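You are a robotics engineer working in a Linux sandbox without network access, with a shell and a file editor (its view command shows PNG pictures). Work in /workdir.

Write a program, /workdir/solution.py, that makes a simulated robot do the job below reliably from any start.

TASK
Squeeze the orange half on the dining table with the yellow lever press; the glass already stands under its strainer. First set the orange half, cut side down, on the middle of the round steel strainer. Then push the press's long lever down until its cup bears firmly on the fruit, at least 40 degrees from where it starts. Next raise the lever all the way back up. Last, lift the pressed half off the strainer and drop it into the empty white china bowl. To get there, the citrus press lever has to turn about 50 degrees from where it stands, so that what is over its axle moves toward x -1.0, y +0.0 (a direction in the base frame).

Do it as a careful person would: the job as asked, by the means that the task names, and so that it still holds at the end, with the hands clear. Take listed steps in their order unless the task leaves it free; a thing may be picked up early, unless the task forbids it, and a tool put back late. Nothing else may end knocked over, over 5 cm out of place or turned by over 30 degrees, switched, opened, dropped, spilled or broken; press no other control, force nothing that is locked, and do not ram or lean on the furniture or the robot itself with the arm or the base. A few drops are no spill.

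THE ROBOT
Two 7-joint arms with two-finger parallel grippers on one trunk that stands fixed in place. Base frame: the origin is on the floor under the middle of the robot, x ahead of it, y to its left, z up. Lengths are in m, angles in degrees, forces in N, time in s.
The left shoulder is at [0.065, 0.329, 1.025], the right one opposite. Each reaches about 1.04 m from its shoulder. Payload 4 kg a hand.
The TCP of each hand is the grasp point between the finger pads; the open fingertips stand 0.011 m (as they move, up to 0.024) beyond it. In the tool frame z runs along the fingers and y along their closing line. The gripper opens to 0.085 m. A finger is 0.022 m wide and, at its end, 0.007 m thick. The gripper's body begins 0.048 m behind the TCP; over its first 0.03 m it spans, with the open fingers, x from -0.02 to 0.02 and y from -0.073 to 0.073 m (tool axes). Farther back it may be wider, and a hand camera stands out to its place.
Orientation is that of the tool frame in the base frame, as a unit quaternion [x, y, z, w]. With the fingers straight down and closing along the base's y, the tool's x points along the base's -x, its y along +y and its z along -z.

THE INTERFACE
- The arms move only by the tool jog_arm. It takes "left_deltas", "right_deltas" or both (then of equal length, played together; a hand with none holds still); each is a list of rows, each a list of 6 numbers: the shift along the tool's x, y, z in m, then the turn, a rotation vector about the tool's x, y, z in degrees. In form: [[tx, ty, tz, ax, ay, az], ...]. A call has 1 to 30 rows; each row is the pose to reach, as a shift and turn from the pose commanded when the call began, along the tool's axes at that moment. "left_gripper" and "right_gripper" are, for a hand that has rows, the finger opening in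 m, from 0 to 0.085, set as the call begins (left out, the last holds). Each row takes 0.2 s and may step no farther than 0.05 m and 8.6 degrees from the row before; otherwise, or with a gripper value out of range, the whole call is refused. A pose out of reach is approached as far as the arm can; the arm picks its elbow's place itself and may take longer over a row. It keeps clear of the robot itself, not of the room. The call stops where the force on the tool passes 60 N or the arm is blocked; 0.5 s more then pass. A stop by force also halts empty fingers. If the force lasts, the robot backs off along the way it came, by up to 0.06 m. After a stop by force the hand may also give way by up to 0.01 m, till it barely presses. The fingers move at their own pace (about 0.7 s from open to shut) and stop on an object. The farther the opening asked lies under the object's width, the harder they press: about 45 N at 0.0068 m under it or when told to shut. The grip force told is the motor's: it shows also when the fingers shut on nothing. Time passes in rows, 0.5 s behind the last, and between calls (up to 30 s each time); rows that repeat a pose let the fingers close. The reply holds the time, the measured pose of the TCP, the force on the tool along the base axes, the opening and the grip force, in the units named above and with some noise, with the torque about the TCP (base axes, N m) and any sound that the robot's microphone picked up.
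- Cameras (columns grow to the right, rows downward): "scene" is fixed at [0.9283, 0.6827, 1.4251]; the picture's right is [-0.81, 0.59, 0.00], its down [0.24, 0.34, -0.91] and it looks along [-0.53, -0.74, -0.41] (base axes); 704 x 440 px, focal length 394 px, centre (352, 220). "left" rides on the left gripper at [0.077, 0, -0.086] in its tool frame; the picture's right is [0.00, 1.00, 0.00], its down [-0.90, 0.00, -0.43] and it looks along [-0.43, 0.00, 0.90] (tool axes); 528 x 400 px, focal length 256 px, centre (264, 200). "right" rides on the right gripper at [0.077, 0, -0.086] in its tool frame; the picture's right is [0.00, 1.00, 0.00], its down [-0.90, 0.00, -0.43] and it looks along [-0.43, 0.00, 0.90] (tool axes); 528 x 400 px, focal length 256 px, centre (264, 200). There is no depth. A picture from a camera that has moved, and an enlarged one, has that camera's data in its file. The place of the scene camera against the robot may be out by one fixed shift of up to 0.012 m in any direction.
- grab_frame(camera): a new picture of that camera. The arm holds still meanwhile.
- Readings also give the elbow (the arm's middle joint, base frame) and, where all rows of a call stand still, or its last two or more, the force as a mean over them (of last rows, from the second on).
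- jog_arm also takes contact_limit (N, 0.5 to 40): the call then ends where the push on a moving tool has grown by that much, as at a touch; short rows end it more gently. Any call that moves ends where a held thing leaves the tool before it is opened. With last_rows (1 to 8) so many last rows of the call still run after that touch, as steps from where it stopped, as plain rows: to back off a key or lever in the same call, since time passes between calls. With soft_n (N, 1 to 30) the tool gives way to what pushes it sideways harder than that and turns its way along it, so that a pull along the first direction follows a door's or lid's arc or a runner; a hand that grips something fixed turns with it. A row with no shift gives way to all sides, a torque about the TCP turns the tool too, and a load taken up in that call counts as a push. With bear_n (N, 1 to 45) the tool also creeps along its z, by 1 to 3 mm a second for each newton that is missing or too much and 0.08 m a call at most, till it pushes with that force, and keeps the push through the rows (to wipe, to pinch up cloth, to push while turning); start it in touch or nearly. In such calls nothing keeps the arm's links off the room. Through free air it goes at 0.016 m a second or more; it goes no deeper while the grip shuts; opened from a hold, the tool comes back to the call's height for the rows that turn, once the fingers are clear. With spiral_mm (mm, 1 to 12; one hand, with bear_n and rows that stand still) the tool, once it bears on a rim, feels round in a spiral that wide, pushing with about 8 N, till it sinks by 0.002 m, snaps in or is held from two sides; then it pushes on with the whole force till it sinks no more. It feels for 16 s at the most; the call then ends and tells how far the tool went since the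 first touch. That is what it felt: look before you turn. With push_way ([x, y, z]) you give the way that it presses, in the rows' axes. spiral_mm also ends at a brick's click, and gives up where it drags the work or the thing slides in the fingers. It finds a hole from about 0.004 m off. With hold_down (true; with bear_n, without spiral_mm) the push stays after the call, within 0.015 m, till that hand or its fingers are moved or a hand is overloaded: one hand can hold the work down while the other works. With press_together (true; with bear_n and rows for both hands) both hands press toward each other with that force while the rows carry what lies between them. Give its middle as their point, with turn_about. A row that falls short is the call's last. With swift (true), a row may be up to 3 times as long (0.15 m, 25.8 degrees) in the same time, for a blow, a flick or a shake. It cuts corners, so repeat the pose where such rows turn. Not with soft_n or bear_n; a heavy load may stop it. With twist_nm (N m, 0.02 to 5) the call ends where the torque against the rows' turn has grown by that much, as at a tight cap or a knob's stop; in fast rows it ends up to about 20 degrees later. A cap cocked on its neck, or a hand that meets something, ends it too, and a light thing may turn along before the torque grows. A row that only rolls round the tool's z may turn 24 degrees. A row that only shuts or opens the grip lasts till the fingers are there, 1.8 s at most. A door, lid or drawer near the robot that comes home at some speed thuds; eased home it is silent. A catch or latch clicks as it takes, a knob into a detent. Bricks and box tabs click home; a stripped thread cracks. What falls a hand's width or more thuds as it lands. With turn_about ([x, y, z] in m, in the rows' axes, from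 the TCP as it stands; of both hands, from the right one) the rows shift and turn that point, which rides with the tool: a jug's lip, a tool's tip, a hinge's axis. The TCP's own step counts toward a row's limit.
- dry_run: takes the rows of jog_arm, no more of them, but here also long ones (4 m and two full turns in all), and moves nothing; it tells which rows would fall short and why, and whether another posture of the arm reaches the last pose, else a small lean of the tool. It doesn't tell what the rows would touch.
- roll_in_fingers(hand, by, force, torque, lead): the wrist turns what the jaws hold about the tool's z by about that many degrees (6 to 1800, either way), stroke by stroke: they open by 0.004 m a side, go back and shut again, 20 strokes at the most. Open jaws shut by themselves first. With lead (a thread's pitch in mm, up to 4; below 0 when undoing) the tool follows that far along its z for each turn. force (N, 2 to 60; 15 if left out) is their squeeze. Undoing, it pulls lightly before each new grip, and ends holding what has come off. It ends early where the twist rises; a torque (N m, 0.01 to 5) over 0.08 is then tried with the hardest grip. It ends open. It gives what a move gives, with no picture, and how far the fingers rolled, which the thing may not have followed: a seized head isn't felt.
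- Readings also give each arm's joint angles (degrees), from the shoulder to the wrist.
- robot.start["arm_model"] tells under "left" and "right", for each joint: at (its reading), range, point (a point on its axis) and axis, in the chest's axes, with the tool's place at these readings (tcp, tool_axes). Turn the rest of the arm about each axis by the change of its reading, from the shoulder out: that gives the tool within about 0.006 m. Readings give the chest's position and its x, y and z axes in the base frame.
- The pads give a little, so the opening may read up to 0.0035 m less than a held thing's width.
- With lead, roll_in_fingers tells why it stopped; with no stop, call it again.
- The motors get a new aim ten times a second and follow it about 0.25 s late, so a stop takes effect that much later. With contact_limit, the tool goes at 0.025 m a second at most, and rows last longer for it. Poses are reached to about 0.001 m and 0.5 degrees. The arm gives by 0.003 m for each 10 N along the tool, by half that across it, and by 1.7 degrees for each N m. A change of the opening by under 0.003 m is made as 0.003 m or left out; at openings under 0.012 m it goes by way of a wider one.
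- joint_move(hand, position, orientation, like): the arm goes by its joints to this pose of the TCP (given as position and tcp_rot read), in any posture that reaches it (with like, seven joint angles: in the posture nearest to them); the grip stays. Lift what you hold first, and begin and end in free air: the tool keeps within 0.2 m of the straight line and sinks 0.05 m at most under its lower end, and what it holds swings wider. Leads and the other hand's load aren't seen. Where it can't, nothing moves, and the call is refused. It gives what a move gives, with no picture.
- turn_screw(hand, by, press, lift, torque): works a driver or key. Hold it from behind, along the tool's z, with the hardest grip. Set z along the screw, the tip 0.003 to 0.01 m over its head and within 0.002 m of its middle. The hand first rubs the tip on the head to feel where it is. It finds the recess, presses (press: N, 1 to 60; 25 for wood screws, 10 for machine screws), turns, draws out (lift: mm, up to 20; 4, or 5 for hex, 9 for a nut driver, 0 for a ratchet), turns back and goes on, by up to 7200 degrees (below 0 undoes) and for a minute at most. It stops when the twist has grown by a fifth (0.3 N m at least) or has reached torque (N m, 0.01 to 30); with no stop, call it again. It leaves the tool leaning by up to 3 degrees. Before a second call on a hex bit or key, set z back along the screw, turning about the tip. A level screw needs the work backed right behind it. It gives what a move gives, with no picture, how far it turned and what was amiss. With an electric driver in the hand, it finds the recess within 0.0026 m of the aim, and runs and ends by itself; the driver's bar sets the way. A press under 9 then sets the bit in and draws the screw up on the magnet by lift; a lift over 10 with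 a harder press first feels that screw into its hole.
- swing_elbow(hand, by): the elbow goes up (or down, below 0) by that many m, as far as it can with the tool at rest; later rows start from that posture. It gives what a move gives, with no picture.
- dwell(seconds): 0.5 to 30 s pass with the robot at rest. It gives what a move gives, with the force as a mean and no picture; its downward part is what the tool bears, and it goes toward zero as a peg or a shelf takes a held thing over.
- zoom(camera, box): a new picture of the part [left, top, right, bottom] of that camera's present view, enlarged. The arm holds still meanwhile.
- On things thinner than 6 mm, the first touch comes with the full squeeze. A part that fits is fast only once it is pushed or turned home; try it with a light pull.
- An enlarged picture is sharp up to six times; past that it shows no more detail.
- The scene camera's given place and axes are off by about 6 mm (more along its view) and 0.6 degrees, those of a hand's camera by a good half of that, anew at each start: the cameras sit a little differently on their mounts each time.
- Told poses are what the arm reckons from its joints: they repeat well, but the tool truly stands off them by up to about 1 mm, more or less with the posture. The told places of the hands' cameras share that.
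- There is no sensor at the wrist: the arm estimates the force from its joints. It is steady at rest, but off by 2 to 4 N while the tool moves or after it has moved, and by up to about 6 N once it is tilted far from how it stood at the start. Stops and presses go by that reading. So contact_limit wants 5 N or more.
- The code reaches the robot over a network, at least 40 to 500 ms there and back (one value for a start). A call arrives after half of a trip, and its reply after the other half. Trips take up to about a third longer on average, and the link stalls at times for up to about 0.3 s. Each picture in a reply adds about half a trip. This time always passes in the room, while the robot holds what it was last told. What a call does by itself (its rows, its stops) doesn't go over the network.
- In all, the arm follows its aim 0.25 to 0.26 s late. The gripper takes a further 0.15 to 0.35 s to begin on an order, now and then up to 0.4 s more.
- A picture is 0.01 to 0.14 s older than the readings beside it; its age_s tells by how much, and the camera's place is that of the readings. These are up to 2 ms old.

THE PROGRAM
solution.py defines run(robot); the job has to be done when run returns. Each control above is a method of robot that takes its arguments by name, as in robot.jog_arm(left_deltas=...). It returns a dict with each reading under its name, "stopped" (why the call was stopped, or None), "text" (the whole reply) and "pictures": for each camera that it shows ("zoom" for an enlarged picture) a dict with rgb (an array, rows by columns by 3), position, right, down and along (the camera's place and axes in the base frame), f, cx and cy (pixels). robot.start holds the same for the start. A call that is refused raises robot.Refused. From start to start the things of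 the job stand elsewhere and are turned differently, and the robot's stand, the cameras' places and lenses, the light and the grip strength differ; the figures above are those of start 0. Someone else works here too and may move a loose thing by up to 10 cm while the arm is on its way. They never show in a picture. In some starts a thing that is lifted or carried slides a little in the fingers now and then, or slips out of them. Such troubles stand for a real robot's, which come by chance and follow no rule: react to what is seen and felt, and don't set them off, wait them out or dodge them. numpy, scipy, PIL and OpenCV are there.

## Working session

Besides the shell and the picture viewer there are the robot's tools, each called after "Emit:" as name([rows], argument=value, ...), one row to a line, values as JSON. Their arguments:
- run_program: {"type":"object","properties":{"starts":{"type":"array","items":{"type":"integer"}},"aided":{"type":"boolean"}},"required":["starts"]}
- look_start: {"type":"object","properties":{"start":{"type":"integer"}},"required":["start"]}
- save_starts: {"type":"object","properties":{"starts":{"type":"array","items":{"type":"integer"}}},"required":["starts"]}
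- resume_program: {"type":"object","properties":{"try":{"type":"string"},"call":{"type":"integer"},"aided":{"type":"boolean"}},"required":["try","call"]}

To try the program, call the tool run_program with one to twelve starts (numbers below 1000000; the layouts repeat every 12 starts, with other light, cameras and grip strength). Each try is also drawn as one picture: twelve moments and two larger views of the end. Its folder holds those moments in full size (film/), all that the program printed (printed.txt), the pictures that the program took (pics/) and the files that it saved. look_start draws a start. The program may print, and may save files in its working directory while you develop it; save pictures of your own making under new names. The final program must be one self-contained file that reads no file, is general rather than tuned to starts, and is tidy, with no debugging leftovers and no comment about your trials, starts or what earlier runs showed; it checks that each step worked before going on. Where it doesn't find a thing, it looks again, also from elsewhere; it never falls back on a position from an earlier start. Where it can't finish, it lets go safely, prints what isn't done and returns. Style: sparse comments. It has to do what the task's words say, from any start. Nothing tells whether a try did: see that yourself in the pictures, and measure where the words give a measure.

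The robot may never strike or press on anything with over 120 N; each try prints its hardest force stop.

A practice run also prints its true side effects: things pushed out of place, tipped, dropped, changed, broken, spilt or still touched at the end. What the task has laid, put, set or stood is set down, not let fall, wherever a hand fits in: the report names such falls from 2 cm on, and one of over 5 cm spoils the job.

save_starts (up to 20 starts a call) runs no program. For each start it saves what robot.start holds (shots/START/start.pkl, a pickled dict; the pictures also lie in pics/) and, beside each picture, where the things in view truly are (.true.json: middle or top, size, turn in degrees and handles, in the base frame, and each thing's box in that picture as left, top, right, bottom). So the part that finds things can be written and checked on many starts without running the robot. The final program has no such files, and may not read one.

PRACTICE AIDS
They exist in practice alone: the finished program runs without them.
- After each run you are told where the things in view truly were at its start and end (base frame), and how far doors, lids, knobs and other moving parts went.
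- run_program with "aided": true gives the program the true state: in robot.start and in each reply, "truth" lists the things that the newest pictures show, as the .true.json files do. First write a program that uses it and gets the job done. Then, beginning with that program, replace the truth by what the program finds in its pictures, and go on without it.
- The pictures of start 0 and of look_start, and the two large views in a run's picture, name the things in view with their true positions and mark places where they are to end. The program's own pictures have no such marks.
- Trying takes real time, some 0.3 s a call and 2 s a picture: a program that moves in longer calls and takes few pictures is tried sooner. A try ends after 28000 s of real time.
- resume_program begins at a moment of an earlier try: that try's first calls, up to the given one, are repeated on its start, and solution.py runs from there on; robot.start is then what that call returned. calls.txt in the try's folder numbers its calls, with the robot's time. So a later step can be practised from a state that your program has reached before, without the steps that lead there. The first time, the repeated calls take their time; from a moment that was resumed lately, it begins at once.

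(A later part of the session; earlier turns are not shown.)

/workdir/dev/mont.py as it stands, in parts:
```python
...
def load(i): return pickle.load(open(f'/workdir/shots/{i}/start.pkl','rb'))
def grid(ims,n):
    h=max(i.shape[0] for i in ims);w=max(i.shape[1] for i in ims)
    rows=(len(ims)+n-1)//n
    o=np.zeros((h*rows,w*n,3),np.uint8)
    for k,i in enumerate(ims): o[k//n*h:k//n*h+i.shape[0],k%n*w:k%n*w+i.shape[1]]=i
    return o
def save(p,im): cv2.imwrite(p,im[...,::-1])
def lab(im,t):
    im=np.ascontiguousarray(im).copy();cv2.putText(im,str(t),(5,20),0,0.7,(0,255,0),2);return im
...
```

```bash
cd /workdir; ls; ls dev; ls runs; cat dev/p1.py
```

```text
dev
pics
runs
shots
solution.py
start0
v
e1.py
e2.py
e3.py
e4.py
e5.py
e5a.py
kin.py
lib.py
m1.py
mont.py
p1.py
showlog.py
truth.py
002_start1
003_start0
004_start0
005_start1
005_start2
005_start3
005_start4
005_start5
005_start6
005_start7
005_start8
006_start4
007_start4
008_start4
009_start1
009_start2
009_start3
009_start9
import numpy as np, cv2, pickle
from scipy.spatial.transform import Rotation as Rot

UP=np.array([0,0,1.])
def unit(v):
    v=np.asarray(v,float);return v/np.linalg.norm(v)
def tool(yaw=0,tilt=0):
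    return Rot.from_euler('ZY',[yaw,180-tilt],degrees=True).as_matrix()
def tip(w): return 0.011+np.sqrt(0.0571**2-(0.0376-(0.085-w)/2)**2)-0.043
def corner(R,w): return R@np.array([0.011,0,tip(w)])
LOG=[]
class Hand:
    def __init__(s,io,side):
        s.io,s.side=io,side;s.sync()
    def read(s,k): return np.array(s.io.last[s.side+'_'+k])
    def measured(s): return s.read('position'),Rot.from_quat(s.read('tcp_rot')).as_matrix()
    def sync(s): s.p,s.R=s.measured()
    def play(s,poses,grip=None,**kw):
        for i in range(0,len(poses),30):
            part=poses[i:i+30]
            rows=[np.r_[s.R.T@(p-s.p),Rot.from_matrix(s.R.T@R).as_rotvec(degrees=True)].tolist() for p,R in part]
            a={s.side+'_deltas':rows,**kw}
            if grip is not None: a[s.side+'_gripper']=grip
            rep=s.io.last=s.io.robot.jog_arm(**a)
            if rep['stopped']:
                if 'row\'s line' in rep['stopped']: s.p=s.measured()[0]
                else: s.sync()
                break
            s.p,s.R=part[-1]
        p1,R1=s.measured()
        print(s.side[0],'t',rep['t'],np.round(poses[-1][0],3),'err',np.round((p1-poses[-1][0])*1000,1),round(np.degrees(Rot.from_matrix(R1.T@poses[-1][1]).magnitude()),1),'F',s.read('force'),'w',s.read('gripper_width'),s.read('grasp_force'),'q',s.read('joint angles').round(),rep['stopped'] or '', rep.get('sound',''),[k for k in rep if 'sound' in k or 'heard' in k])
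        return rep['stopped']
    def go(s,p,R=None,step=0.035,settle=1,**kw):
        R=s.R if R is None else R;p=np.array(p,float)
        rv=Rot.from_matrix(s.R.T@R).as_rotvec()
        n=int(max(1,np.ceil(np.linalg.norm(p-s.p)/step),np.ceil(np.degrees(np.linalg.norm(rv))/7)))
        poses=[(s.p+(p-s.p)*k/n,s.R@Rot.from_rotvec(rv*k/n).as_matrix()) for k in range(1,n+1)]
        return s.play(poses+poses[-1:]*settle,**kw)
    def grip(s,w,n=4): return s.play([(s.p,s.R)]*n,grip=w)
class IO:
    def __init__(s,robot): s.robot=robot;s.last=robot.start;s.T={};s.note(robot.start)
    def note(s,rep): s.T.update({t['name']:t for t in rep.get('truth',[])})
    def pic(s,c,name,box=None):
        rep=s.robot.grab_frame(camera=c) if box is None else s.robot.zoom(camera=c,box=box)
        p=rep['pictures'][c if box is None else 'zoom'];s.note(rep)
        LOG.append((name,c,p,{k:v for k,v in s.last.items() if k!='pictures'},dict(s.T)))
        o=s.T['orange half'];seen='orange half' in [t['name'] for t in rep['truth']]
        print('PIC',name,c,seen,o['centre'],o['tilt'],'bowl',s.T['china bowl']['centre'],'S',s.T['citrus press strainer']['top'],s.T['citrus press lever']['now'])
        return p
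def run(robot):
    io=IO(robot)
    for c,p in robot.start['pictures'].items(): LOG.append(('start',c,p,{k:v for k,v in robot.start.items() if k!='pictures'},dict(io.T)))
    try: job(io)
    finally: pickle.dump(LOG,open('log.pkl','wb'))
def lev(P,a,phi=75,r=0.26):
    e=np.radians(60-a);u=np.array([-np.cos(e),0,np.sin(e)]);n=np.array([np.sin(e),0,np.cos(e)])
    z=-u*np.cos(np.radians(phi))+np.array([0,1,0])*np.sin(np.radians(phi))
    return P+r*u,np.c_[np.cross(n,z),n,z]
def job(io):
    L,Rh=Hand(io,'left'),Hand(io,'right')
    T=io.T
    S=lambda:np.array(T['citrus press strainer']['top'])
    P=lambda:np.array(T['citrus press lever']['pivot'])
    O=lambda:np.array(T['orange half']['centre'])-[0,0,0.016]
    L.go([0.40,0.22,1.13],tool(-10,30));io.pic('left','survey')
    Rh.go([0.40,-0.33,1.13],tool(20,35));io.pic('right','survey')
    Rh.go(S()+[-0.2,-0.29,0.12],tool(50,50));io.pic('right','watch')
    R=tool(0,46);Z=R[:,2]
    off=-corner(R,0.066)+[0,0,0.003]
    def holding(): return 0.06<L.read('gripper_width')<0.075 and L.read('grasp_force')>5
    def pick(on_table):
        for k in range(5):
            o=O()
            if on_table:
                L.go(o+off+[-0.03,0,0.11],tool(0,30),grip=0.085);io.pic('left','pre')
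                if np.linalg.norm(O()-o)>0.01: continue
                L.go(o+off-0.05*Z,R);io.pic('left','near')
                if np.linalg.norm(O()-o)>0.005: continue
                L.go(o+off+[0,0,0.003],R,step=0.015,settle=0)
                L.go(o+off-[0,0,0.015],R,step=0.003,contact_limit=6,settle=0)
                L.go(o+off,R)
            else:
                L.go(o+off-0.06*Z,R,grip=0.079);io.pic('left','near2')
                L.go(O()+off,R,step=0.01)
            L.grip(0.059)
            io.pic('left','closed')
            L.go(L.p+([0,0,0.04] if on_table else -0.06*Z),step=0.015)
            io.pic('left','lifted')
            return holding()
    for attempt in range(3):
        if not pick(True): continue
        L.go([S()[0]-0.14,L.p[1],S()[2]+off[2]+0.05])
        if holding(): L.go(S()+off+[-0.12,0,0.05])
        io.pic('left','front');io.pic('right','front')
        if holding():
            d=O()-L.measured()[0]
            L.go(S()-d-0.05*Z+[0,0,0.004],step=0.025)
        if holding():
            L.go(S()-d+[0,0,0.004],step=0.01)
            io.pic('left','over')
        if not holding():
            io.pic('scene','lost');L.go([0.45,L.p[1],1.05],grip=0.085);io.pic('left','lost')
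            if T['orange half']['tilt']>20 or O()[2]<0.7: print('GIVE UP');return
            continue
        L.go(L.p-[0,0,0.02],step=0.002,contact_limit=5,settle=0)
        L.grip(0.079)
        L.go(L.p-0.06*Z,step=0.015)
        L.go(S()+off+[-0.14,0,0.09],tool(0,35));io.pic('left','placed');io.pic('right','placed')
        break
    Rb=tool(-40,32);H=S()+[-0.12,0.04,-0.15]-corner(Rb,0)
    L.go(H-0.16*Rb[:,2],Rb,grip=0.0)
    L.go(H+[0,0,0.008])
    L.go(H-[0,0,0.01],contact_limit=6,step=0.003,settle=0)
    f0=L.read('force')
    for k in range(3):
        f=L.read('force');L.go(L.p+0.0003*(f-[0,0,32]),step=0.004)
    p,Rr=lev(P(),0.5)
    Rh.go(p-0.12*Rr[:,2],Rr);io.pic('right','lever pre')
    Rh.go(p,step=0.025);Rh.grip(0.0,5)
    piv=P()
    def ang():
        d=Rh.read('position')-piv;a=60-np.degrees(np.arctan2(d[2],-d[0]));f=Rh.read('force')@lev(piv,a)[1][:,1]
        print('   ANG %.1f push %.1f'%(a,f),L.read('force'),L.read('position'));return a,f
    def arc(a0,a1,step=2):
        return Rh.play([lev(piv,x) for x in np.linspace(a0,a1,int(np.ceil(abs(a1-a0)/step))+1)[1:]])
    arc(0.5,25);ang();arc(25,50);a,f0=ang();c=50
    while c<70:
        arc(c,c+2,1);c+=2;a,f=ang()
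        if f>f0+22 or f>48: break
    io.last=io.robot.dwell(seconds=2);ang();io.pic('scene','pressed')
    arc(c,40);ang();arc(40,15);a,f0=ang();arc(15,3);c=3
    while c>-8:
        arc(c,c-1.5,1);c-=1.5;a,f=ang()
        if a<-0.3: break
    Rh.go(lev(piv,a)[0],lev(piv,a)[1]);Rh.grip(0.085)
    Rh.go(p-0.12*Rr[:,2],Rr);io.pic('right','raised')
    L.go(H+[0,0,0.02],step=0.01);L.go(H-0.16*Rb[:,2],Rb)
    Rh.go(S()+[-0.2,-0.29,0.12],tool(50,50));io.pic('right','watch2')
    L.go(S()+off+[-0.14,0,0.09],tool(0,35),grip=0.079);io.pic('left','again')
    if not pick(False): io.pic('scene','lost2');return
    L.go(S()+off+[-0.13,0,0.05])
    B=np.array(T['china bowl']['centre'])
    L.go([0.52,B[1],1.03],tool(0,20));io.pic('left','bowl look')
    if not holding(): io.pic('scene','lost2');return
    B=np.array(T['china bowl']['centre']);R2=tool(0,12)
    L.go([B[0],B[1],0.95],R2);io.pic('left','over bowl')
    if not holding(): io.pic('scene','lost2');return
    L.go([B[0],B[1],0.87])
    L.go([B[0],B[1],0.81],step=0.004,contact_limit=5,settle=0)
    L.grip(0.085)
    L.go([B[0],B[1],0.95]);L.go([B[0]-0.1,B[1],1.05],tool(0,10));io.pic('left','end')
```

```bash
cd /workdir/dev; cat kin.py; cat mont.py; cat truth.py; cat lib.py; cat showlog.py; cat m1.py
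```

```text
import numpy as np,pickle
from scipy.spatial.transform import Rotation as Rot
from scipy.optimize import least_squares
from lib import *
from mont import load
np.set_printoptions(precision=3,suppress=True,linewidth=160)
def fk(m,q):
    R=np.eye(3);t=np.array([0,0,1.0249]);pts=[];ax=[]
    for a,p,at,qq in zip(m['axis'],m['point'],m['at'],q):
        p=np.array(p);pts.append(R@p+t);ax.append(R@unit(a))
        r=Rot.from_rotvec(unit(a)*np.radians(qq-at)).as_matrix()
        t=t+R@(p-r@p);R=R@r
    return R@np.array(m['tcp'])+t,R@np.array(m['tool_axes']).T,np.array(pts),np.array(ax)
def track(m,q,p,R,it=30):
    lo,hi=np.array(m['range']).T;q=np.array(q,float)
    for _ in range(it):
        p0,R0,pts,ax=fk(m,q)
        e=np.r_[p-p0,0.3*Rot.from_matrix(R@R0.T).as_rotvec()]
        J=np.c_[np.cross(ax,p0-pts),0.3*ax].T
        Jp=J.T@np.linalg.inv(J@J.T+1e-4*np.eye(6))
        g=-((q-(lo+hi)/2)/((hi-lo)/2))**7*0.03
        q=np.clip(q+np.degrees(Jp@e+(np.eye(7)-Jp@J)@g),lo,hi)
    return q,np.linalg.norm(e)
def follow(m,q,poses):
    for name,p,R in poses:
        p0,R0,_,_=fk(m,q);rv=Rot.from_matrix(R0.T@R).as_rotvec()
        for s in np.linspace(0,1,15)[1:]:
            q,e=track(m,q,p0+s*(p-p0),R0@Rot.from_rotvec(rv*s).as_matrix(),5)
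        print(name,q.round(),round(e,3),fk(m,q)[2][3])
    return q
def lev(P,a,phi,side,flip=1,r=0.25):
    e=np.radians(60-a);u=np.array([-np.cos(e),0,np.sin(e)]);n=np.array([np.sin(e),0,np.cos(e)])
    z=-u*np.cos(np.radians(phi))+side*np.array([0,1,0])*np.sin(np.radians(phi))
    y=n*side*flip
    return P+r*u,np.c_[np.cross(y,z),y,z]
if __name__=='__main__':
  for st,h,side in((0,'right',1),(1,'right',1),(0,'left',-1),(1,'left',-1),(11,'left',-1)):
    m=load(st)['arm_model'][h]
    for phi in (60,):
      for y in(-0.17,):
        print('----',st,h,phi,y,m['at'])
        P=np.array([0.765,y,1.033])
        p,R=lev(P,0,phi,side)
        follow(m,m['at'],[('pre',p-0.1*R[:,2],R)]+[(a,*lev(P,a,phi,side)) for a in(0,20,40,57,0)])
import sys,pickle,numpy as np,cv2
def load(i): return pickle.load(open(f'/workdir/shots/{i}/start.pkl','rb'))
def grid(ims,n):
    h=max(i.shape[0] for i in ims);w=max(i.shape[1] for i in ims)
    rows=(len(ims)+n-1)//n
    o=np.zeros((h*rows,w*n,3),np.uint8)
    for k,i in enumerate(ims): o[k//n*h:k//n*h+i.shape[0],k%n*w:k%n*w+i.shape[1]]=i
    return o
def save(p,im): cv2.imwrite(p,im[...,::-1])
def lab(im,t):
    im=np.ascontiguousarray(im).copy();cv2.putText(im,str(t),(5,20),0,0.7,(0,255,0),2);return im
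if __name__=='__main__':
    save('v/a.png',grid([lab(load(i)['pictures']['scene']['rgb'],i) for i in range(6)],2))
    save('v/b.png',grid([lab(load(i)['pictures']['scene']['rgb'],i) for i in range(6,12)],2))
import json,glob
def truth(i):
    d={}
    for f in glob.glob(f'/workdir/shots/{i}/pics/*.true.json'):
        for t in json.load(open(f))['things']:
            d[t['name']]={k:v for k,v in t.items() if k!='box'}
    return d
if __name__=='__main__':
    from mont import load
    for i in range(20):
        d=truth(i);s=load(i)
        print('---',i,s['left_position'],s['right_position'],s['chest position'],s['pictures']['scene']['position'],s['pictures']['scene']['f'],s['pictures']['left']['f'])
        for k,v in sorted(d.items()):
            if 'lever' in k: print('  L',v['centre'],v['handles'],v['axis'],v['pivot'],v['now'],v['shut_open'])
            elif 'strainer' in k: print('  S',v['top'],v['size'],v['yaw'])
            elif i<12 or 'orange' in k: print('  ',k,v['centre'],v['size'],v['foot_top_z'],v['tilt'])
import numpy as np, cv2, pickle
from scipy.spatial.transform import Rotation as Rot

def unit(v):
    v=np.asarray(v,float);return v/np.linalg.norm(v)
def tool(yaw=0,tilt=0,roll=0):
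    return (Rot.from_euler('z',yaw,degrees=True)*Rot.from_euler('y',180-tilt,degrees=True)*Rot.from_euler('z',roll,degrees=True)).as_matrix()
CAM=np.array([0.077,0,-0.086]); CAX=np.array([[0,1,0],[-0.902,0,-0.432],[-0.432,0,0.902]]).T
def look(eye,target,down=(0,0,-1)):
    a=unit(np.subtract(target,eye)); r=unit(np.cross(down,a)); d=np.cross(a,r)
    R=Rot.from_matrix(np.c_[r,d,a]@CAX.T).as_matrix()
    return np.array(eye)-R@CAM,R
class Bot:
    def __init__(s,robot):
        s.r=robot; s.last=robot.start; s.n=0; s.log=[]
    def take(s,rep):
        if 'left_position' in rep: s.last=rep
        return rep
    def pose(s,h):
        return np.array(s.last[h+'_position']),Rot.from_quat(s.last[h+'_tcp_rot']).as_matrix()
    def move(s,h,p,R=None,step=0.04,turn=8,grip=None,**kw):
        p0,R0=s.pose(h)
        if R is None: R=R0
        t=R0.T@(np.array(p)-p0); rv=Rot.from_matrix(R0.T@R).as_rotvec(degrees=True)
        n=int(max(1,np.ceil(np.linalg.norm(t)/step),np.ceil(np.linalg.norm(rv)/turn)))
        m=min(n,30)
        rows=[list(map(float,np.r_[t,rv]*(k+1)/n)) for k in range(m)]
        a={h+'_deltas':rows,**kw}
        if grip is not None: a[h+'_gripper']=grip
        rep=s.take(s.r.jog_arm(**a))
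        if n>30 and not rep['stopped']: return s.move(h,p,R,step,turn,None,**kw)
        p1,R1=s.pose(h)
        print(h,'t',rep['t'],'->',np.round(p,3),'err',np.round((p1-p)*1000,1),round(np.degrees(Rot.from_matrix(R1.T@R).magnitude()),1),'F',rep[h+'_force'],'w',rep[h+'_gripper_width'],rep[h+'_grasp_force'],'q',rep[h+'_joint angles'],rep['stopped'])
        return rep
    def pic(s,c,box=None,name=None):
        rep=s.r.grab_frame(camera=c) if box is None else s.r.zoom(camera=c,box=[int(b) for b in box])
        p=rep['pictures'][c if box is None else 'zoom']
        s.log.append((name,c,p,{k:v for k,v in s.last.items() if k!='pictures'},rep.get('truth')))
        return p
    def dump(s): pickle.dump(s.log,open('log.pkl','wb'))
def proj(p,X):
    d=np.asarray(X,float)-p['position']
    z=d@p['along']
    return np.stack([p['cx']+p['f']*(d@p['right'])/z,p['cy']+p['f']*(d@p['down'])/z],-1)
def ray(p,uv):
    uv=np.asarray(uv,float)
    d=np.multiply.outer((uv[...,0]-p['cx'])/p['f'],p['right'])+np.multiply.outer((uv[...,1]-p['cy'])/p['f'],p['down'])+p['along']
    return d/np.linalg.norm(d,axis=-1,keepdims=True)
import sys,pickle
from mont import *
L=pickle.load(open(sys.argv[1]+'/log.pkl','rb'))
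idx=[int(a) for a in sys.argv[3:]] or range(len(L))
for k in idx: print(k,L[k][0],L[k][1],L[k][2]['rgb'].shape,L[k][2]['f'],L[k][2]['cx'],L[k][2]['cy'])
save('/workdir/v/a.png',grid([lab(L[k][2]['rgb'],k) for k in idx],int(sys.argv[2])))
import pickle,sys
from lib import *
from mont import *
np.set_printoptions(precision=4,suppress=True)
L=pickle.load(open('runs/002_start1/log.pkl','rb'))
def rect(p,O,a,b,ext,res=0.0004):
    u=np.arange(ext[0],ext[1],res);v=np.arange(ext[3],ext[2],-res)
    X=np.array(O)+u[None,:,None]*np.array(a)+v[:,None,None]*np.array(b)
    m=proj(p,X).astype(np.float32)
    im=cv2.remap(p['rgb'],m[...,0],m[...,1],cv2.INTER_CUBIC)
    for x in np.arange(np.ceil(ext[0]*50)/50,ext[1],0.02):
        c=int((x-ext[0])/res);im[::4,c]=(0,255,0);cv2.putText(im,'%d'%round(x*1000),(c,12),0,0.4,(0,255,255),1)
    for z in np.arange(np.ceil(ext[2]*50)/50,ext[3],0.02):
        c=int((ext[3]-z)/res);im[min(c,len(im)-1),::4]=(0,255,0);cv2.putText(im,'%d'%round(z*1000),(0,c),0,0.4,(0,255,255),1)
    return im
if __name__=='__main__':
    save('v/a.png',grid([rect(L[k][2],[0,-0.07,0],[1,0,0],[0,0,1],(0.58,0.82,0.88,1.3)) for k in (2,3)],2))
```

```bash
cd /workdir; PYTHONPATH=dev python dev/truth.py | head -100; PYTHONPATH=dev python - <<'E'
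from mont import *
save('v/a.png',grid([lab(load(i)['pictures'][c]['rgb'],i) for i in (0,1,2) for c in ('left','right','scene')],3))
E
```

```text
Traceback (most recent call last):
  File "/workdir/dev/truth.py", line 9, in <module>
    from mont import load
  File "/workdir/dev/mont.py", line 1, in <module>
    import sys,pickle,numpy as np,cv2
ModuleNotFoundError: No module named 'cv2'
Traceback (most recent call last):
  File "<stdin>", line 1, in <module>
  File "/workdir/dev/mont.py", line 1, in <module>
    import sys,pickle,numpy as np,cv2
ModuleNotFoundError: No module named 'cv2'
```

View /workdir/v/a.png

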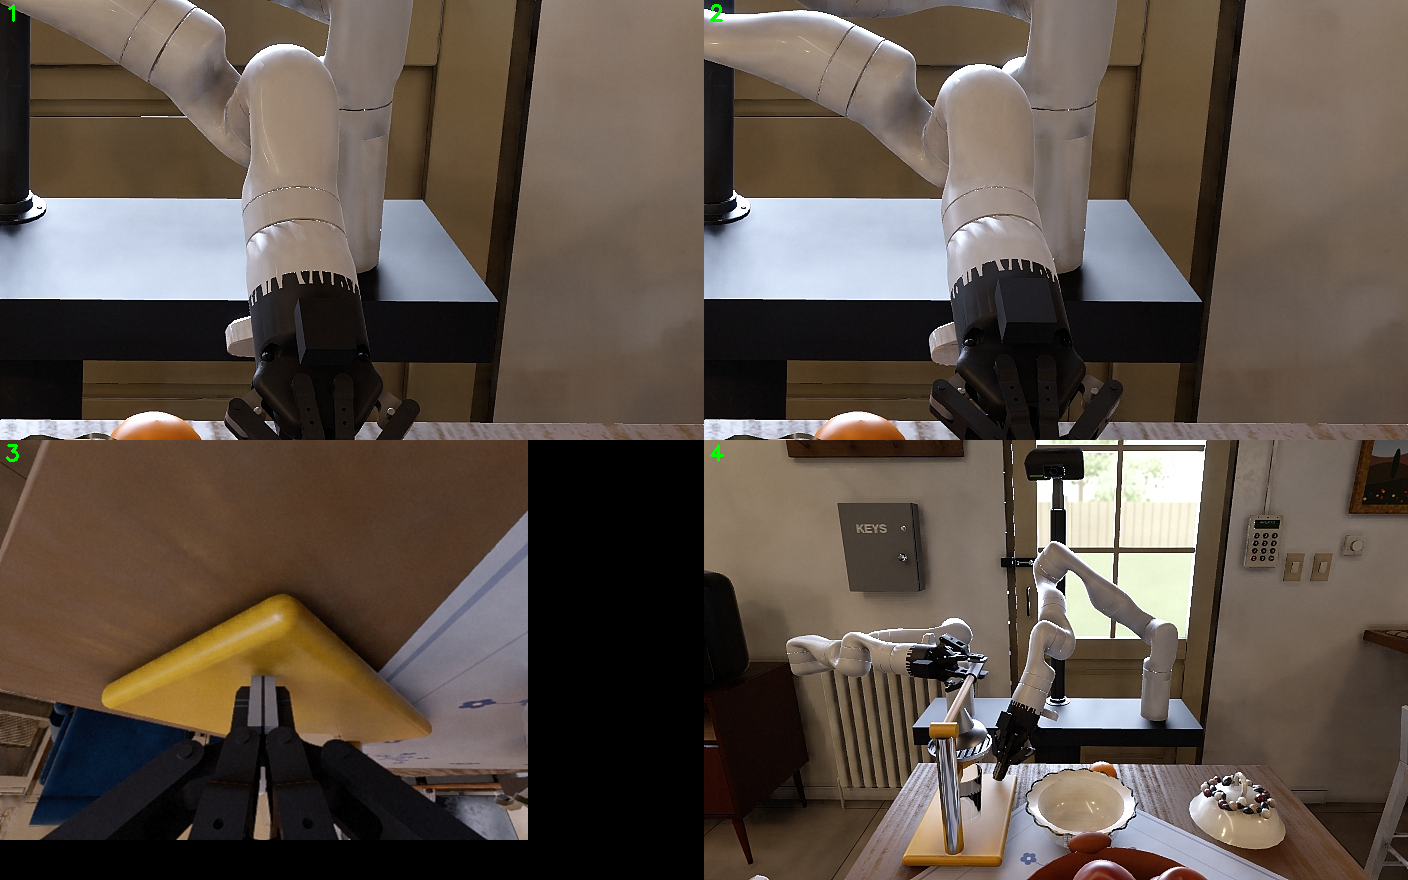

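```bash
cd /workdir; echo $PYTHONPATH; which python python3; python dev/truth.py | head -110; python - <<'E'
import sys; sys.path.insert(0,'dev')
from mont import *
save('v/a.png',grid([lab(load(i)['pictures'][c]['rgb'],i) for i in (0,1,2) for c in ('left','right','scene')],3))
E
```

```text
/bin/python
/bin/python3
--- 0 [0.3736, 0.3355, 1.1291] [0.374, -0.3355, 1.1295] [0.0002, 0.0001, 1.0249] [0.9283 0.6827 1.4251] 393.9 255.9
   china bowl [0.711, 0.047, 0.829] [0.196, 0.196, 0.077] [0.79, 0.868] 0
   china lid [0.65, 0.36, 0.84] [0.176, 0.176, 0.099] [0.79, 0.889] 0
  L [0.691, -0.17, 1.131] [[0.64, -0.17, 1.244]] [0.0, -1.0, 0.0] [0.765, -0.17, 1.033] 0.5 [0.0, 60.0]
  S [0.68, -0.17, 0.96] [0.1, 0.1] -90.0
   juice glass [0.68, -0.17, 0.858] [0.072, 0.068, 0.095] [0.81, 0.905] 0
   orange half [0.49, 0.046, 0.806] [0.072, 0.072, 0.032] [0.79, 0.822] 0
--- 1 [0.374, 0.335, 1.1295] [0.3733, -0.3354, 1.1295] [-0.0001, -0.0002, 1.0247] [ 0.8266 -0.8351  1.3566] 604.4 255.9
   china bowl [0.677, 0.255, 0.829] [0.196, 0.196, 0.077] [0.79, 0.868] 0
   china lid [0.65, 0.46, 0.84] [0.176, 0.176, 0.099] [0.79, 0.889] 0
  L [0.691, -0.07, 1.131] [[0.64, -0.07, 1.244]] [0.0, -1.0, 0.0] [0.765, -0.07, 1.033] 0.5 [0.0, 60.0]
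  S [0.68, -0.07, 0.96] [0.1, 0.1] -90.0
   orange half [0.499, 0.177, 0.806] [0.072, 0.072, 0.032] [0.79, 0.822] 0
--- 2 [0.3738, 0.3353, 1.1296] [0.3733, -0.3357, 1.1291] [-0.0001, -0.0, 1.0246] [0.8781 0.8651 1.2775] 400.2 255.9
   china bowl [0.699, 0.239, 0.829] [0.196, 0.196, 0.077] [0.79, 0.868] 0
   china lid [0.65, 0.46, 0.84] [0.176, 0.176, 0.099] [0.79, 0.889] 0
  L [0.691, -0.07, 1.131] [[0.64, -0.07, 1.244]] [0.0, -1.0, 0.0] [0.765, -0.07, 1.033] 0.5 [0.0, 60.0]
  S [0.68, -0.07, 0.96] [0.1, 0.1] -90.0
   orange half [0.505, 0.115, 0.806] [0.072, 0.072, 0.032] [0.79, 0.823] 0
--- 3 [0.3727, 0.335, 1.1286] [0.3736, -0.3349, 1.1292] [0.0001, -0.0001, 1.0246] [0.8161 0.7776 1.463 ] 383.8 255.9
   china bowl [0.725, 0.169, 0.829] [0.196, 0.196, 0.077] [0.79, 0.868] 0
   china lid [0.65, 0.46, 0.84] [0.176, 0.176, 0.099] [0.79, 0.889] 0
  L [0.691, -0.07, 1.131] [[0.64, -0.07, 1.244]] [0.0, -1.0, 0.0] [0.765, -0.07, 1.033] 0.5 [0.0, 60.0]
  S [0.68, -0.07, 0.96] [0.1, 0.1] -90.0
   orange half [0.522, 0.283, 0.806] [0.072, 0.072, 0.032] [0.79, 0.822] 0
--- 4 [0.3741, 0.3358, 1.1295] [0.3736, -0.3353, 1.1294] [0.0001, 0.0002, 1.0247] [1.3492 0.0139 1.323 ] 406.7 255.9
   china bowl [0.701, 0.049, 0.829] [0.196, 0.196, 0.077] [0.79, 0.868] 0
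   china lid [0.65, 0.36, 0.84] [0.176, 0.176, 0.099] [0.79, 0.889] 0
  L [0.691, -0.17, 1.131] [[0.64, -0.17, 1.244]] [0.0, -1.0, 0.0] [0.765, -0.17, 1.033] 0.5 [0.0, 60.0]
  S [0.68, -0.17, 0.96] [0.1, 0.1] -90.0
   juice glass [0.68, -0.17, 0.858] [0.072, 0.068, 0.095] [0.81, 0.905] 0
   orange half [0.509, 0.108, 0.806] [0.072, 0.072, 0.032] [0.79, 0.822] 0
--- 5 [0.3736, 0.3356, 1.1288] [0.3734, -0.3356, 1.1292] [-0.0, 0.0002, 1.0248] [0.8271 1.1504 1.4929] 584.7 255.9
   china bowl [0.665, 0.21, 0.829] [0.196, 0.196, 0.077] [0.79, 0.868] 0
   china lid [0.65, 0.46, 0.84] [0.176, 0.176, 0.099] [0.79, 0.889] 0
  L [0.691, -0.07, 1.131] [[0.64, -0.07, 1.244]] [0.0, -1.0, 0.0] [0.765, -0.07, 1.033] 0.5 [0.0, 60.0]
  S [0.68, -0.07, 0.96] [0.1, 0.1] -90.0
   orange half [0.505, 0.124, 0.806] [0.072, 0.072, 0.032] [0.79, 0.823] 0
--- 6 [0.3733, 0.3346, 1.1292] [0.3727, -0.3356, 1.1289] [0.0001, -0.0001, 1.0249] [0.851  0.8064 1.4548] 375.7 255.9
   china bowl [0.709, 0.215, 0.829] [0.196, 0.196, 0.077] [0.79, 0.868] 0
   china lid [0.65, 0.46, 0.84] [0.176, 0.176, 0.099] [0.79, 0.889] 0
  L [0.691, -0.07, 1.131] [[0.64, -0.07, 1.244]] [0.0, -1.0, 0.0] [0.765, -0.07, 1.033] 0.5 [0.0, 60.0]
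  S [0.68, -0.07, 0.96] [0.1, 0.1] -90.0
   orange half [0.513, 0.195, 0.806] [0.072, 0.072, 0.032] [0.79, 0.822] 0
--- 7 [0.3734, 0.3356, 1.1292] [0.3738, -0.336, 1.1293] [0.0002, 0.0001, 1.0248] [0.8986 0.7503 1.398 ] 381.6 255.9
   china bowl [0.669, 0.184, 0.829] [0.196, 0.196, 0.077] [0.79, 0.868] 0
   china lid [0.65, 0.41, 0.84] [0.176, 0.176, 0.099] [0.79, 0.889] 0
  L [0.691, -0.12, 1.131] [[0.64, -0.12, 1.244]] [0.0, -1.0, 0.0] [0.765, -0.12, 1.033] 0.5 [0.0, 60.0]
  S [0.68, -0.12, 0.96] [0.1, 0.1] -90.0
   orange half [0.502, 0.104, 0.806] [0.072, 0.072, 0.032] [0.79, 0.822] 0
--- 8 [0.3737, 0.3351, 1.1291] [0.3733, -0.336, 1.1294] [-0.0, 0.0, 1.0248] [1.1202 0.5832 1.3737] 382.2 255.9
   china bowl [0.741, 0.086, 0.829] [0.196, 0.196, 0.077] [0.79, 0.868] 0
   china lid [0.65, 0.41, 0.84] [0.176, 0.176, 0.099] [0.79, 0.889] 0
  L [0.691, -0.12, 1.131] [[0.64, -0.12, 1.244]] [0.0, -1.0, 0.0] [0.765, -0.12, 1.033] 0.5 [0.0, 60.0]
  S [0.68, -0.12, 0.96] [0.1, 0.1] -90.0
   orange half [0.485, 0.126, 0.806] [0.072, 0.072, 0.032] [0.79, 0.822] 0
--- 9 [0.3739, 0.3357, 1.1298] [0.374, -0.3357, 1.1292] [0.0, -0.0001, 1.0249] [0.9078 0.7014 1.417 ] 378.2 255.9
   china bowl [0.595, 0.193, 0.829] [0.196, 0.196, 0.077] [0.789, 0.868] 0
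   china lid [0.65, 0.41, 0.84] [0.176, 0.176, 0.099] [0.79, 0.889] 0
  L [0.691, -0.12, 1.131] [[0.641, -0.12, 1.244]] [0.0, -1.0, 0.0] [0.765, -0.12, 1.033] 0.5 [0.0, 60.0]
  S [0.68, -0.12, 0.96] [0.1, 0.1] -90.0
   orange half [0.498, 0.028, 0.806] [0.072, 0.072, 0.032] [0.79, 0.822] 0
--- 10 [0.3729, 0.3353, 1.1289] [0.3742, -0.335, 1.1298] [-0.0002, -0.0002, 1.0248] [1.2997 0.4124 1.2575] 404.8 255.9
   china bowl [0.697, 0.152, 0.829] [0.196, 0.196, 0.077] [0.79, 0.868] 0
   china lid [0.65, 0.46, 0.84] [0.176, 0.176, 0.099] [0.79, 0.889] 0
  L [0.691, -0.07, 1.131] [[0.64, -0.07, 1.244]] [0.0, -1.0, 0.0] [0.765, -0.07, 1.033] 0.5 [0.0, 60.0]
  S [0.68, -0.07, 0.96] [0.1, 0.1] -90.0
   orange half [0.509, 0.215, 0.806] [0.072, 0.072, 0.032] [0.79, 0.822] 0
--- 11 [0.3736, 0.3353, 1.1294] [0.3741, -0.3356, 1.1296] [-0.0001, -0.0001, 1.0248] [1.065  0.6343 1.3338] 391.8 255.9
   china bowl [0.714, 0.077, 0.829] [0.196, 0.196, 0.077] [0.79, 0.868] 0
   china lid [0.65, 0.36, 0.84] [0.176, 0.176, 0.099] [0.79, 0.889] 0
  L [0.691, -0.17, 1.131] [[0.64, -0.17, 1.244]] [0.0, -1.0, 0.0] [0.765, -0.17, 1.033] 0.5 [0.0, 60.0]
  S [0.68, -0.17, 0.96] [0.1, 0.1] -90.0
   juice glass [0.68, -0.17, 0.858] [0.072, 0.068, 0.095] [0.81, 0.905] 0
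   orange half [0.517, 0.097, 0.806] [0.072, 0.072, 0.032] [0.79, 0.822] 0
--- 12 [0.3741, 0.3347, 1.1297] [0.3732, -0.3359, 1.1291] [0.0, -0.0, 1.0247] [0.9472 0.7297 1.2358] 429.0 255.9
  L [0.691, -0.17, 1.131] [[0.64, -0.17, 1.244]] [0.0, -1.0, 0.0] [0.765, -0.17, 1.033] 0.5 [0.0, 60.0]
  S [0.68, -0.17, 0.96] [0.1, 0.1] -90.0
   orange half [0.49, 0.046, 0.806] [0.072, 0.072, 0.032] [0.79, 0.822] 0
--- 13 [0.3734, 0.3355, 1.129] [0.3735, -0.3357, 1.1288] [0.0, -0.0001, 1.0248] [1.2025 0.5587 1.4296] 384.6 255.9
  L [0.691, -0.07, 1.131] [[0.64, -0.07, 1.244]] [0.0, -1.0, 0.0] [0.765, -0.07, 1.033] 0.5 [0.0, 60.0]
  S [0.68, -0.07, 0.96] [0.1, 0.1] -90.0
   orange half [0.499, 0.177, 0.806] [0.072, 0.072, 0.032] [0.79, 0.822] 0
--- 14 [0.3739, 0.3357, 1.1295] [0.3737, -0.3352, 1.1293] [0.0001, -0.0, 1.0248] [0.8426 0.8121 1.4864] 373.6 255.9
  L [0.691, -0.07, 1.131] [[0.64, -0.07, 1.244]] [0.0, -1.0, 0.0] [0.765, -0.07, 1.033] 0.5 [0.0, 60.0]
  S [0.68, -0.07, 0.96] [0.1, 0.1] -90.0
   orange half [0.505, 0.115, 0.806] [0.072, 0.072, 0.032] [0.79, 0.823] 0
--- 15 [0.3743, 0.3352, 1.13] [0.3735, -0.3357, 1.129] [-0.0001, 0.0001, 1.0249] [0.9817 0.7125 1.4353] 373.9 255.9
  L [0.691, -0.07, 1.131] [[0.64, -0.07, 1.244]] [0.0, -1.0, 0.0] [0.765, -0.07, 1.033] 0.5 [0.0, 60.0]
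  S [0.68, -0.07, 0.96] [0.1, 0.1] -90.0
   orange half [0.522, 0.283, 0.806] [0.072, 0.072, 0.032] [0.79, 0.822] 0
--- 16 [0.3741, 0.3353, 1.1296] [0.3734, -0.3363, 1.1291] [-0.0001, 0.0001, 1.0247] [1.2173 0.4303 1.3497] 386.5 255.9
  L [0.691, -0.17, 1.131] [[0.64, -0.17, 1.244]] [0.0, -1.0, 0.0] [0.765, -0.17, 1.033] 0.5 [0.0, 60.0]
  S [0.68, -0.17, 0.96] [0.1, 0.1] -90.0
   orange half [0.509, 0.108, 0.806] [0.072, 0.072, 0.032] [0.79, 0.822] 0
--- 17 [0.3739, 0.3352, 1.1293] [0.3736, -0.3355, 1.129] [-0.0001, 0.0, 1.0247] [ 0.6114 -0.861   1.3637] 587.2 255.9
  L [0.691, -0.07, 1.131] [[0.64, -0.07, 1.244]] [0.0, -1.0, 0.0] [0.765, -0.07, 1.033] 0.5 [0.0, 60.0]
  S [0.68, -0.07, 0.96] [0.1, 0.1] -90.0
   orange half [0.505, 0.124, 0.806] [0.072, 0.072, 0.032] [0.79, 0.823] 0
--- 18 [0.3737, 0.3349, 1.1293] [0.3735, -0.3353, 1.1293] [0.0001, -0.0, 1.0248] [ 0.756  -0.8511  1.4167] 604.4 255.9
  L [0.691, -0.07, 1.131] [[0.64, -0.07, 1.244]] [0.0, -1.0, 0.0] [0.765, -0.07, 1.033] 0.5 [0.0, 60.0]
  S [0.68, -0.07, 0.96] [0.1, 0.1] -90.0
   orange half [0.513, 0.195, 0.806] [0.072, 0.072, 0.032] [0.79, 0.822] 0
--- 19 [0.3733, 0.3353, 1.1293] [0.3739, -0.3354, 1.1294] [0.0, 0.0, 1.0249] [1.3222 0.2635 1.3718] 412.0 255.9
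  L [0.691, -0.12, 1.131] [[0.64, -0.12, 1.244]] [0.0, -1.0, 0.0] [0.765, -0.12, 1.033] 0.5 [0.0, 60.0]
  S [0.68, -0.12, 0.96] [0.1, 0.1] -90.0
   orange half [0.502, 0.104, 0.806] [0.072, 0.072, 0.032] [0.79, 0.822] 0
```

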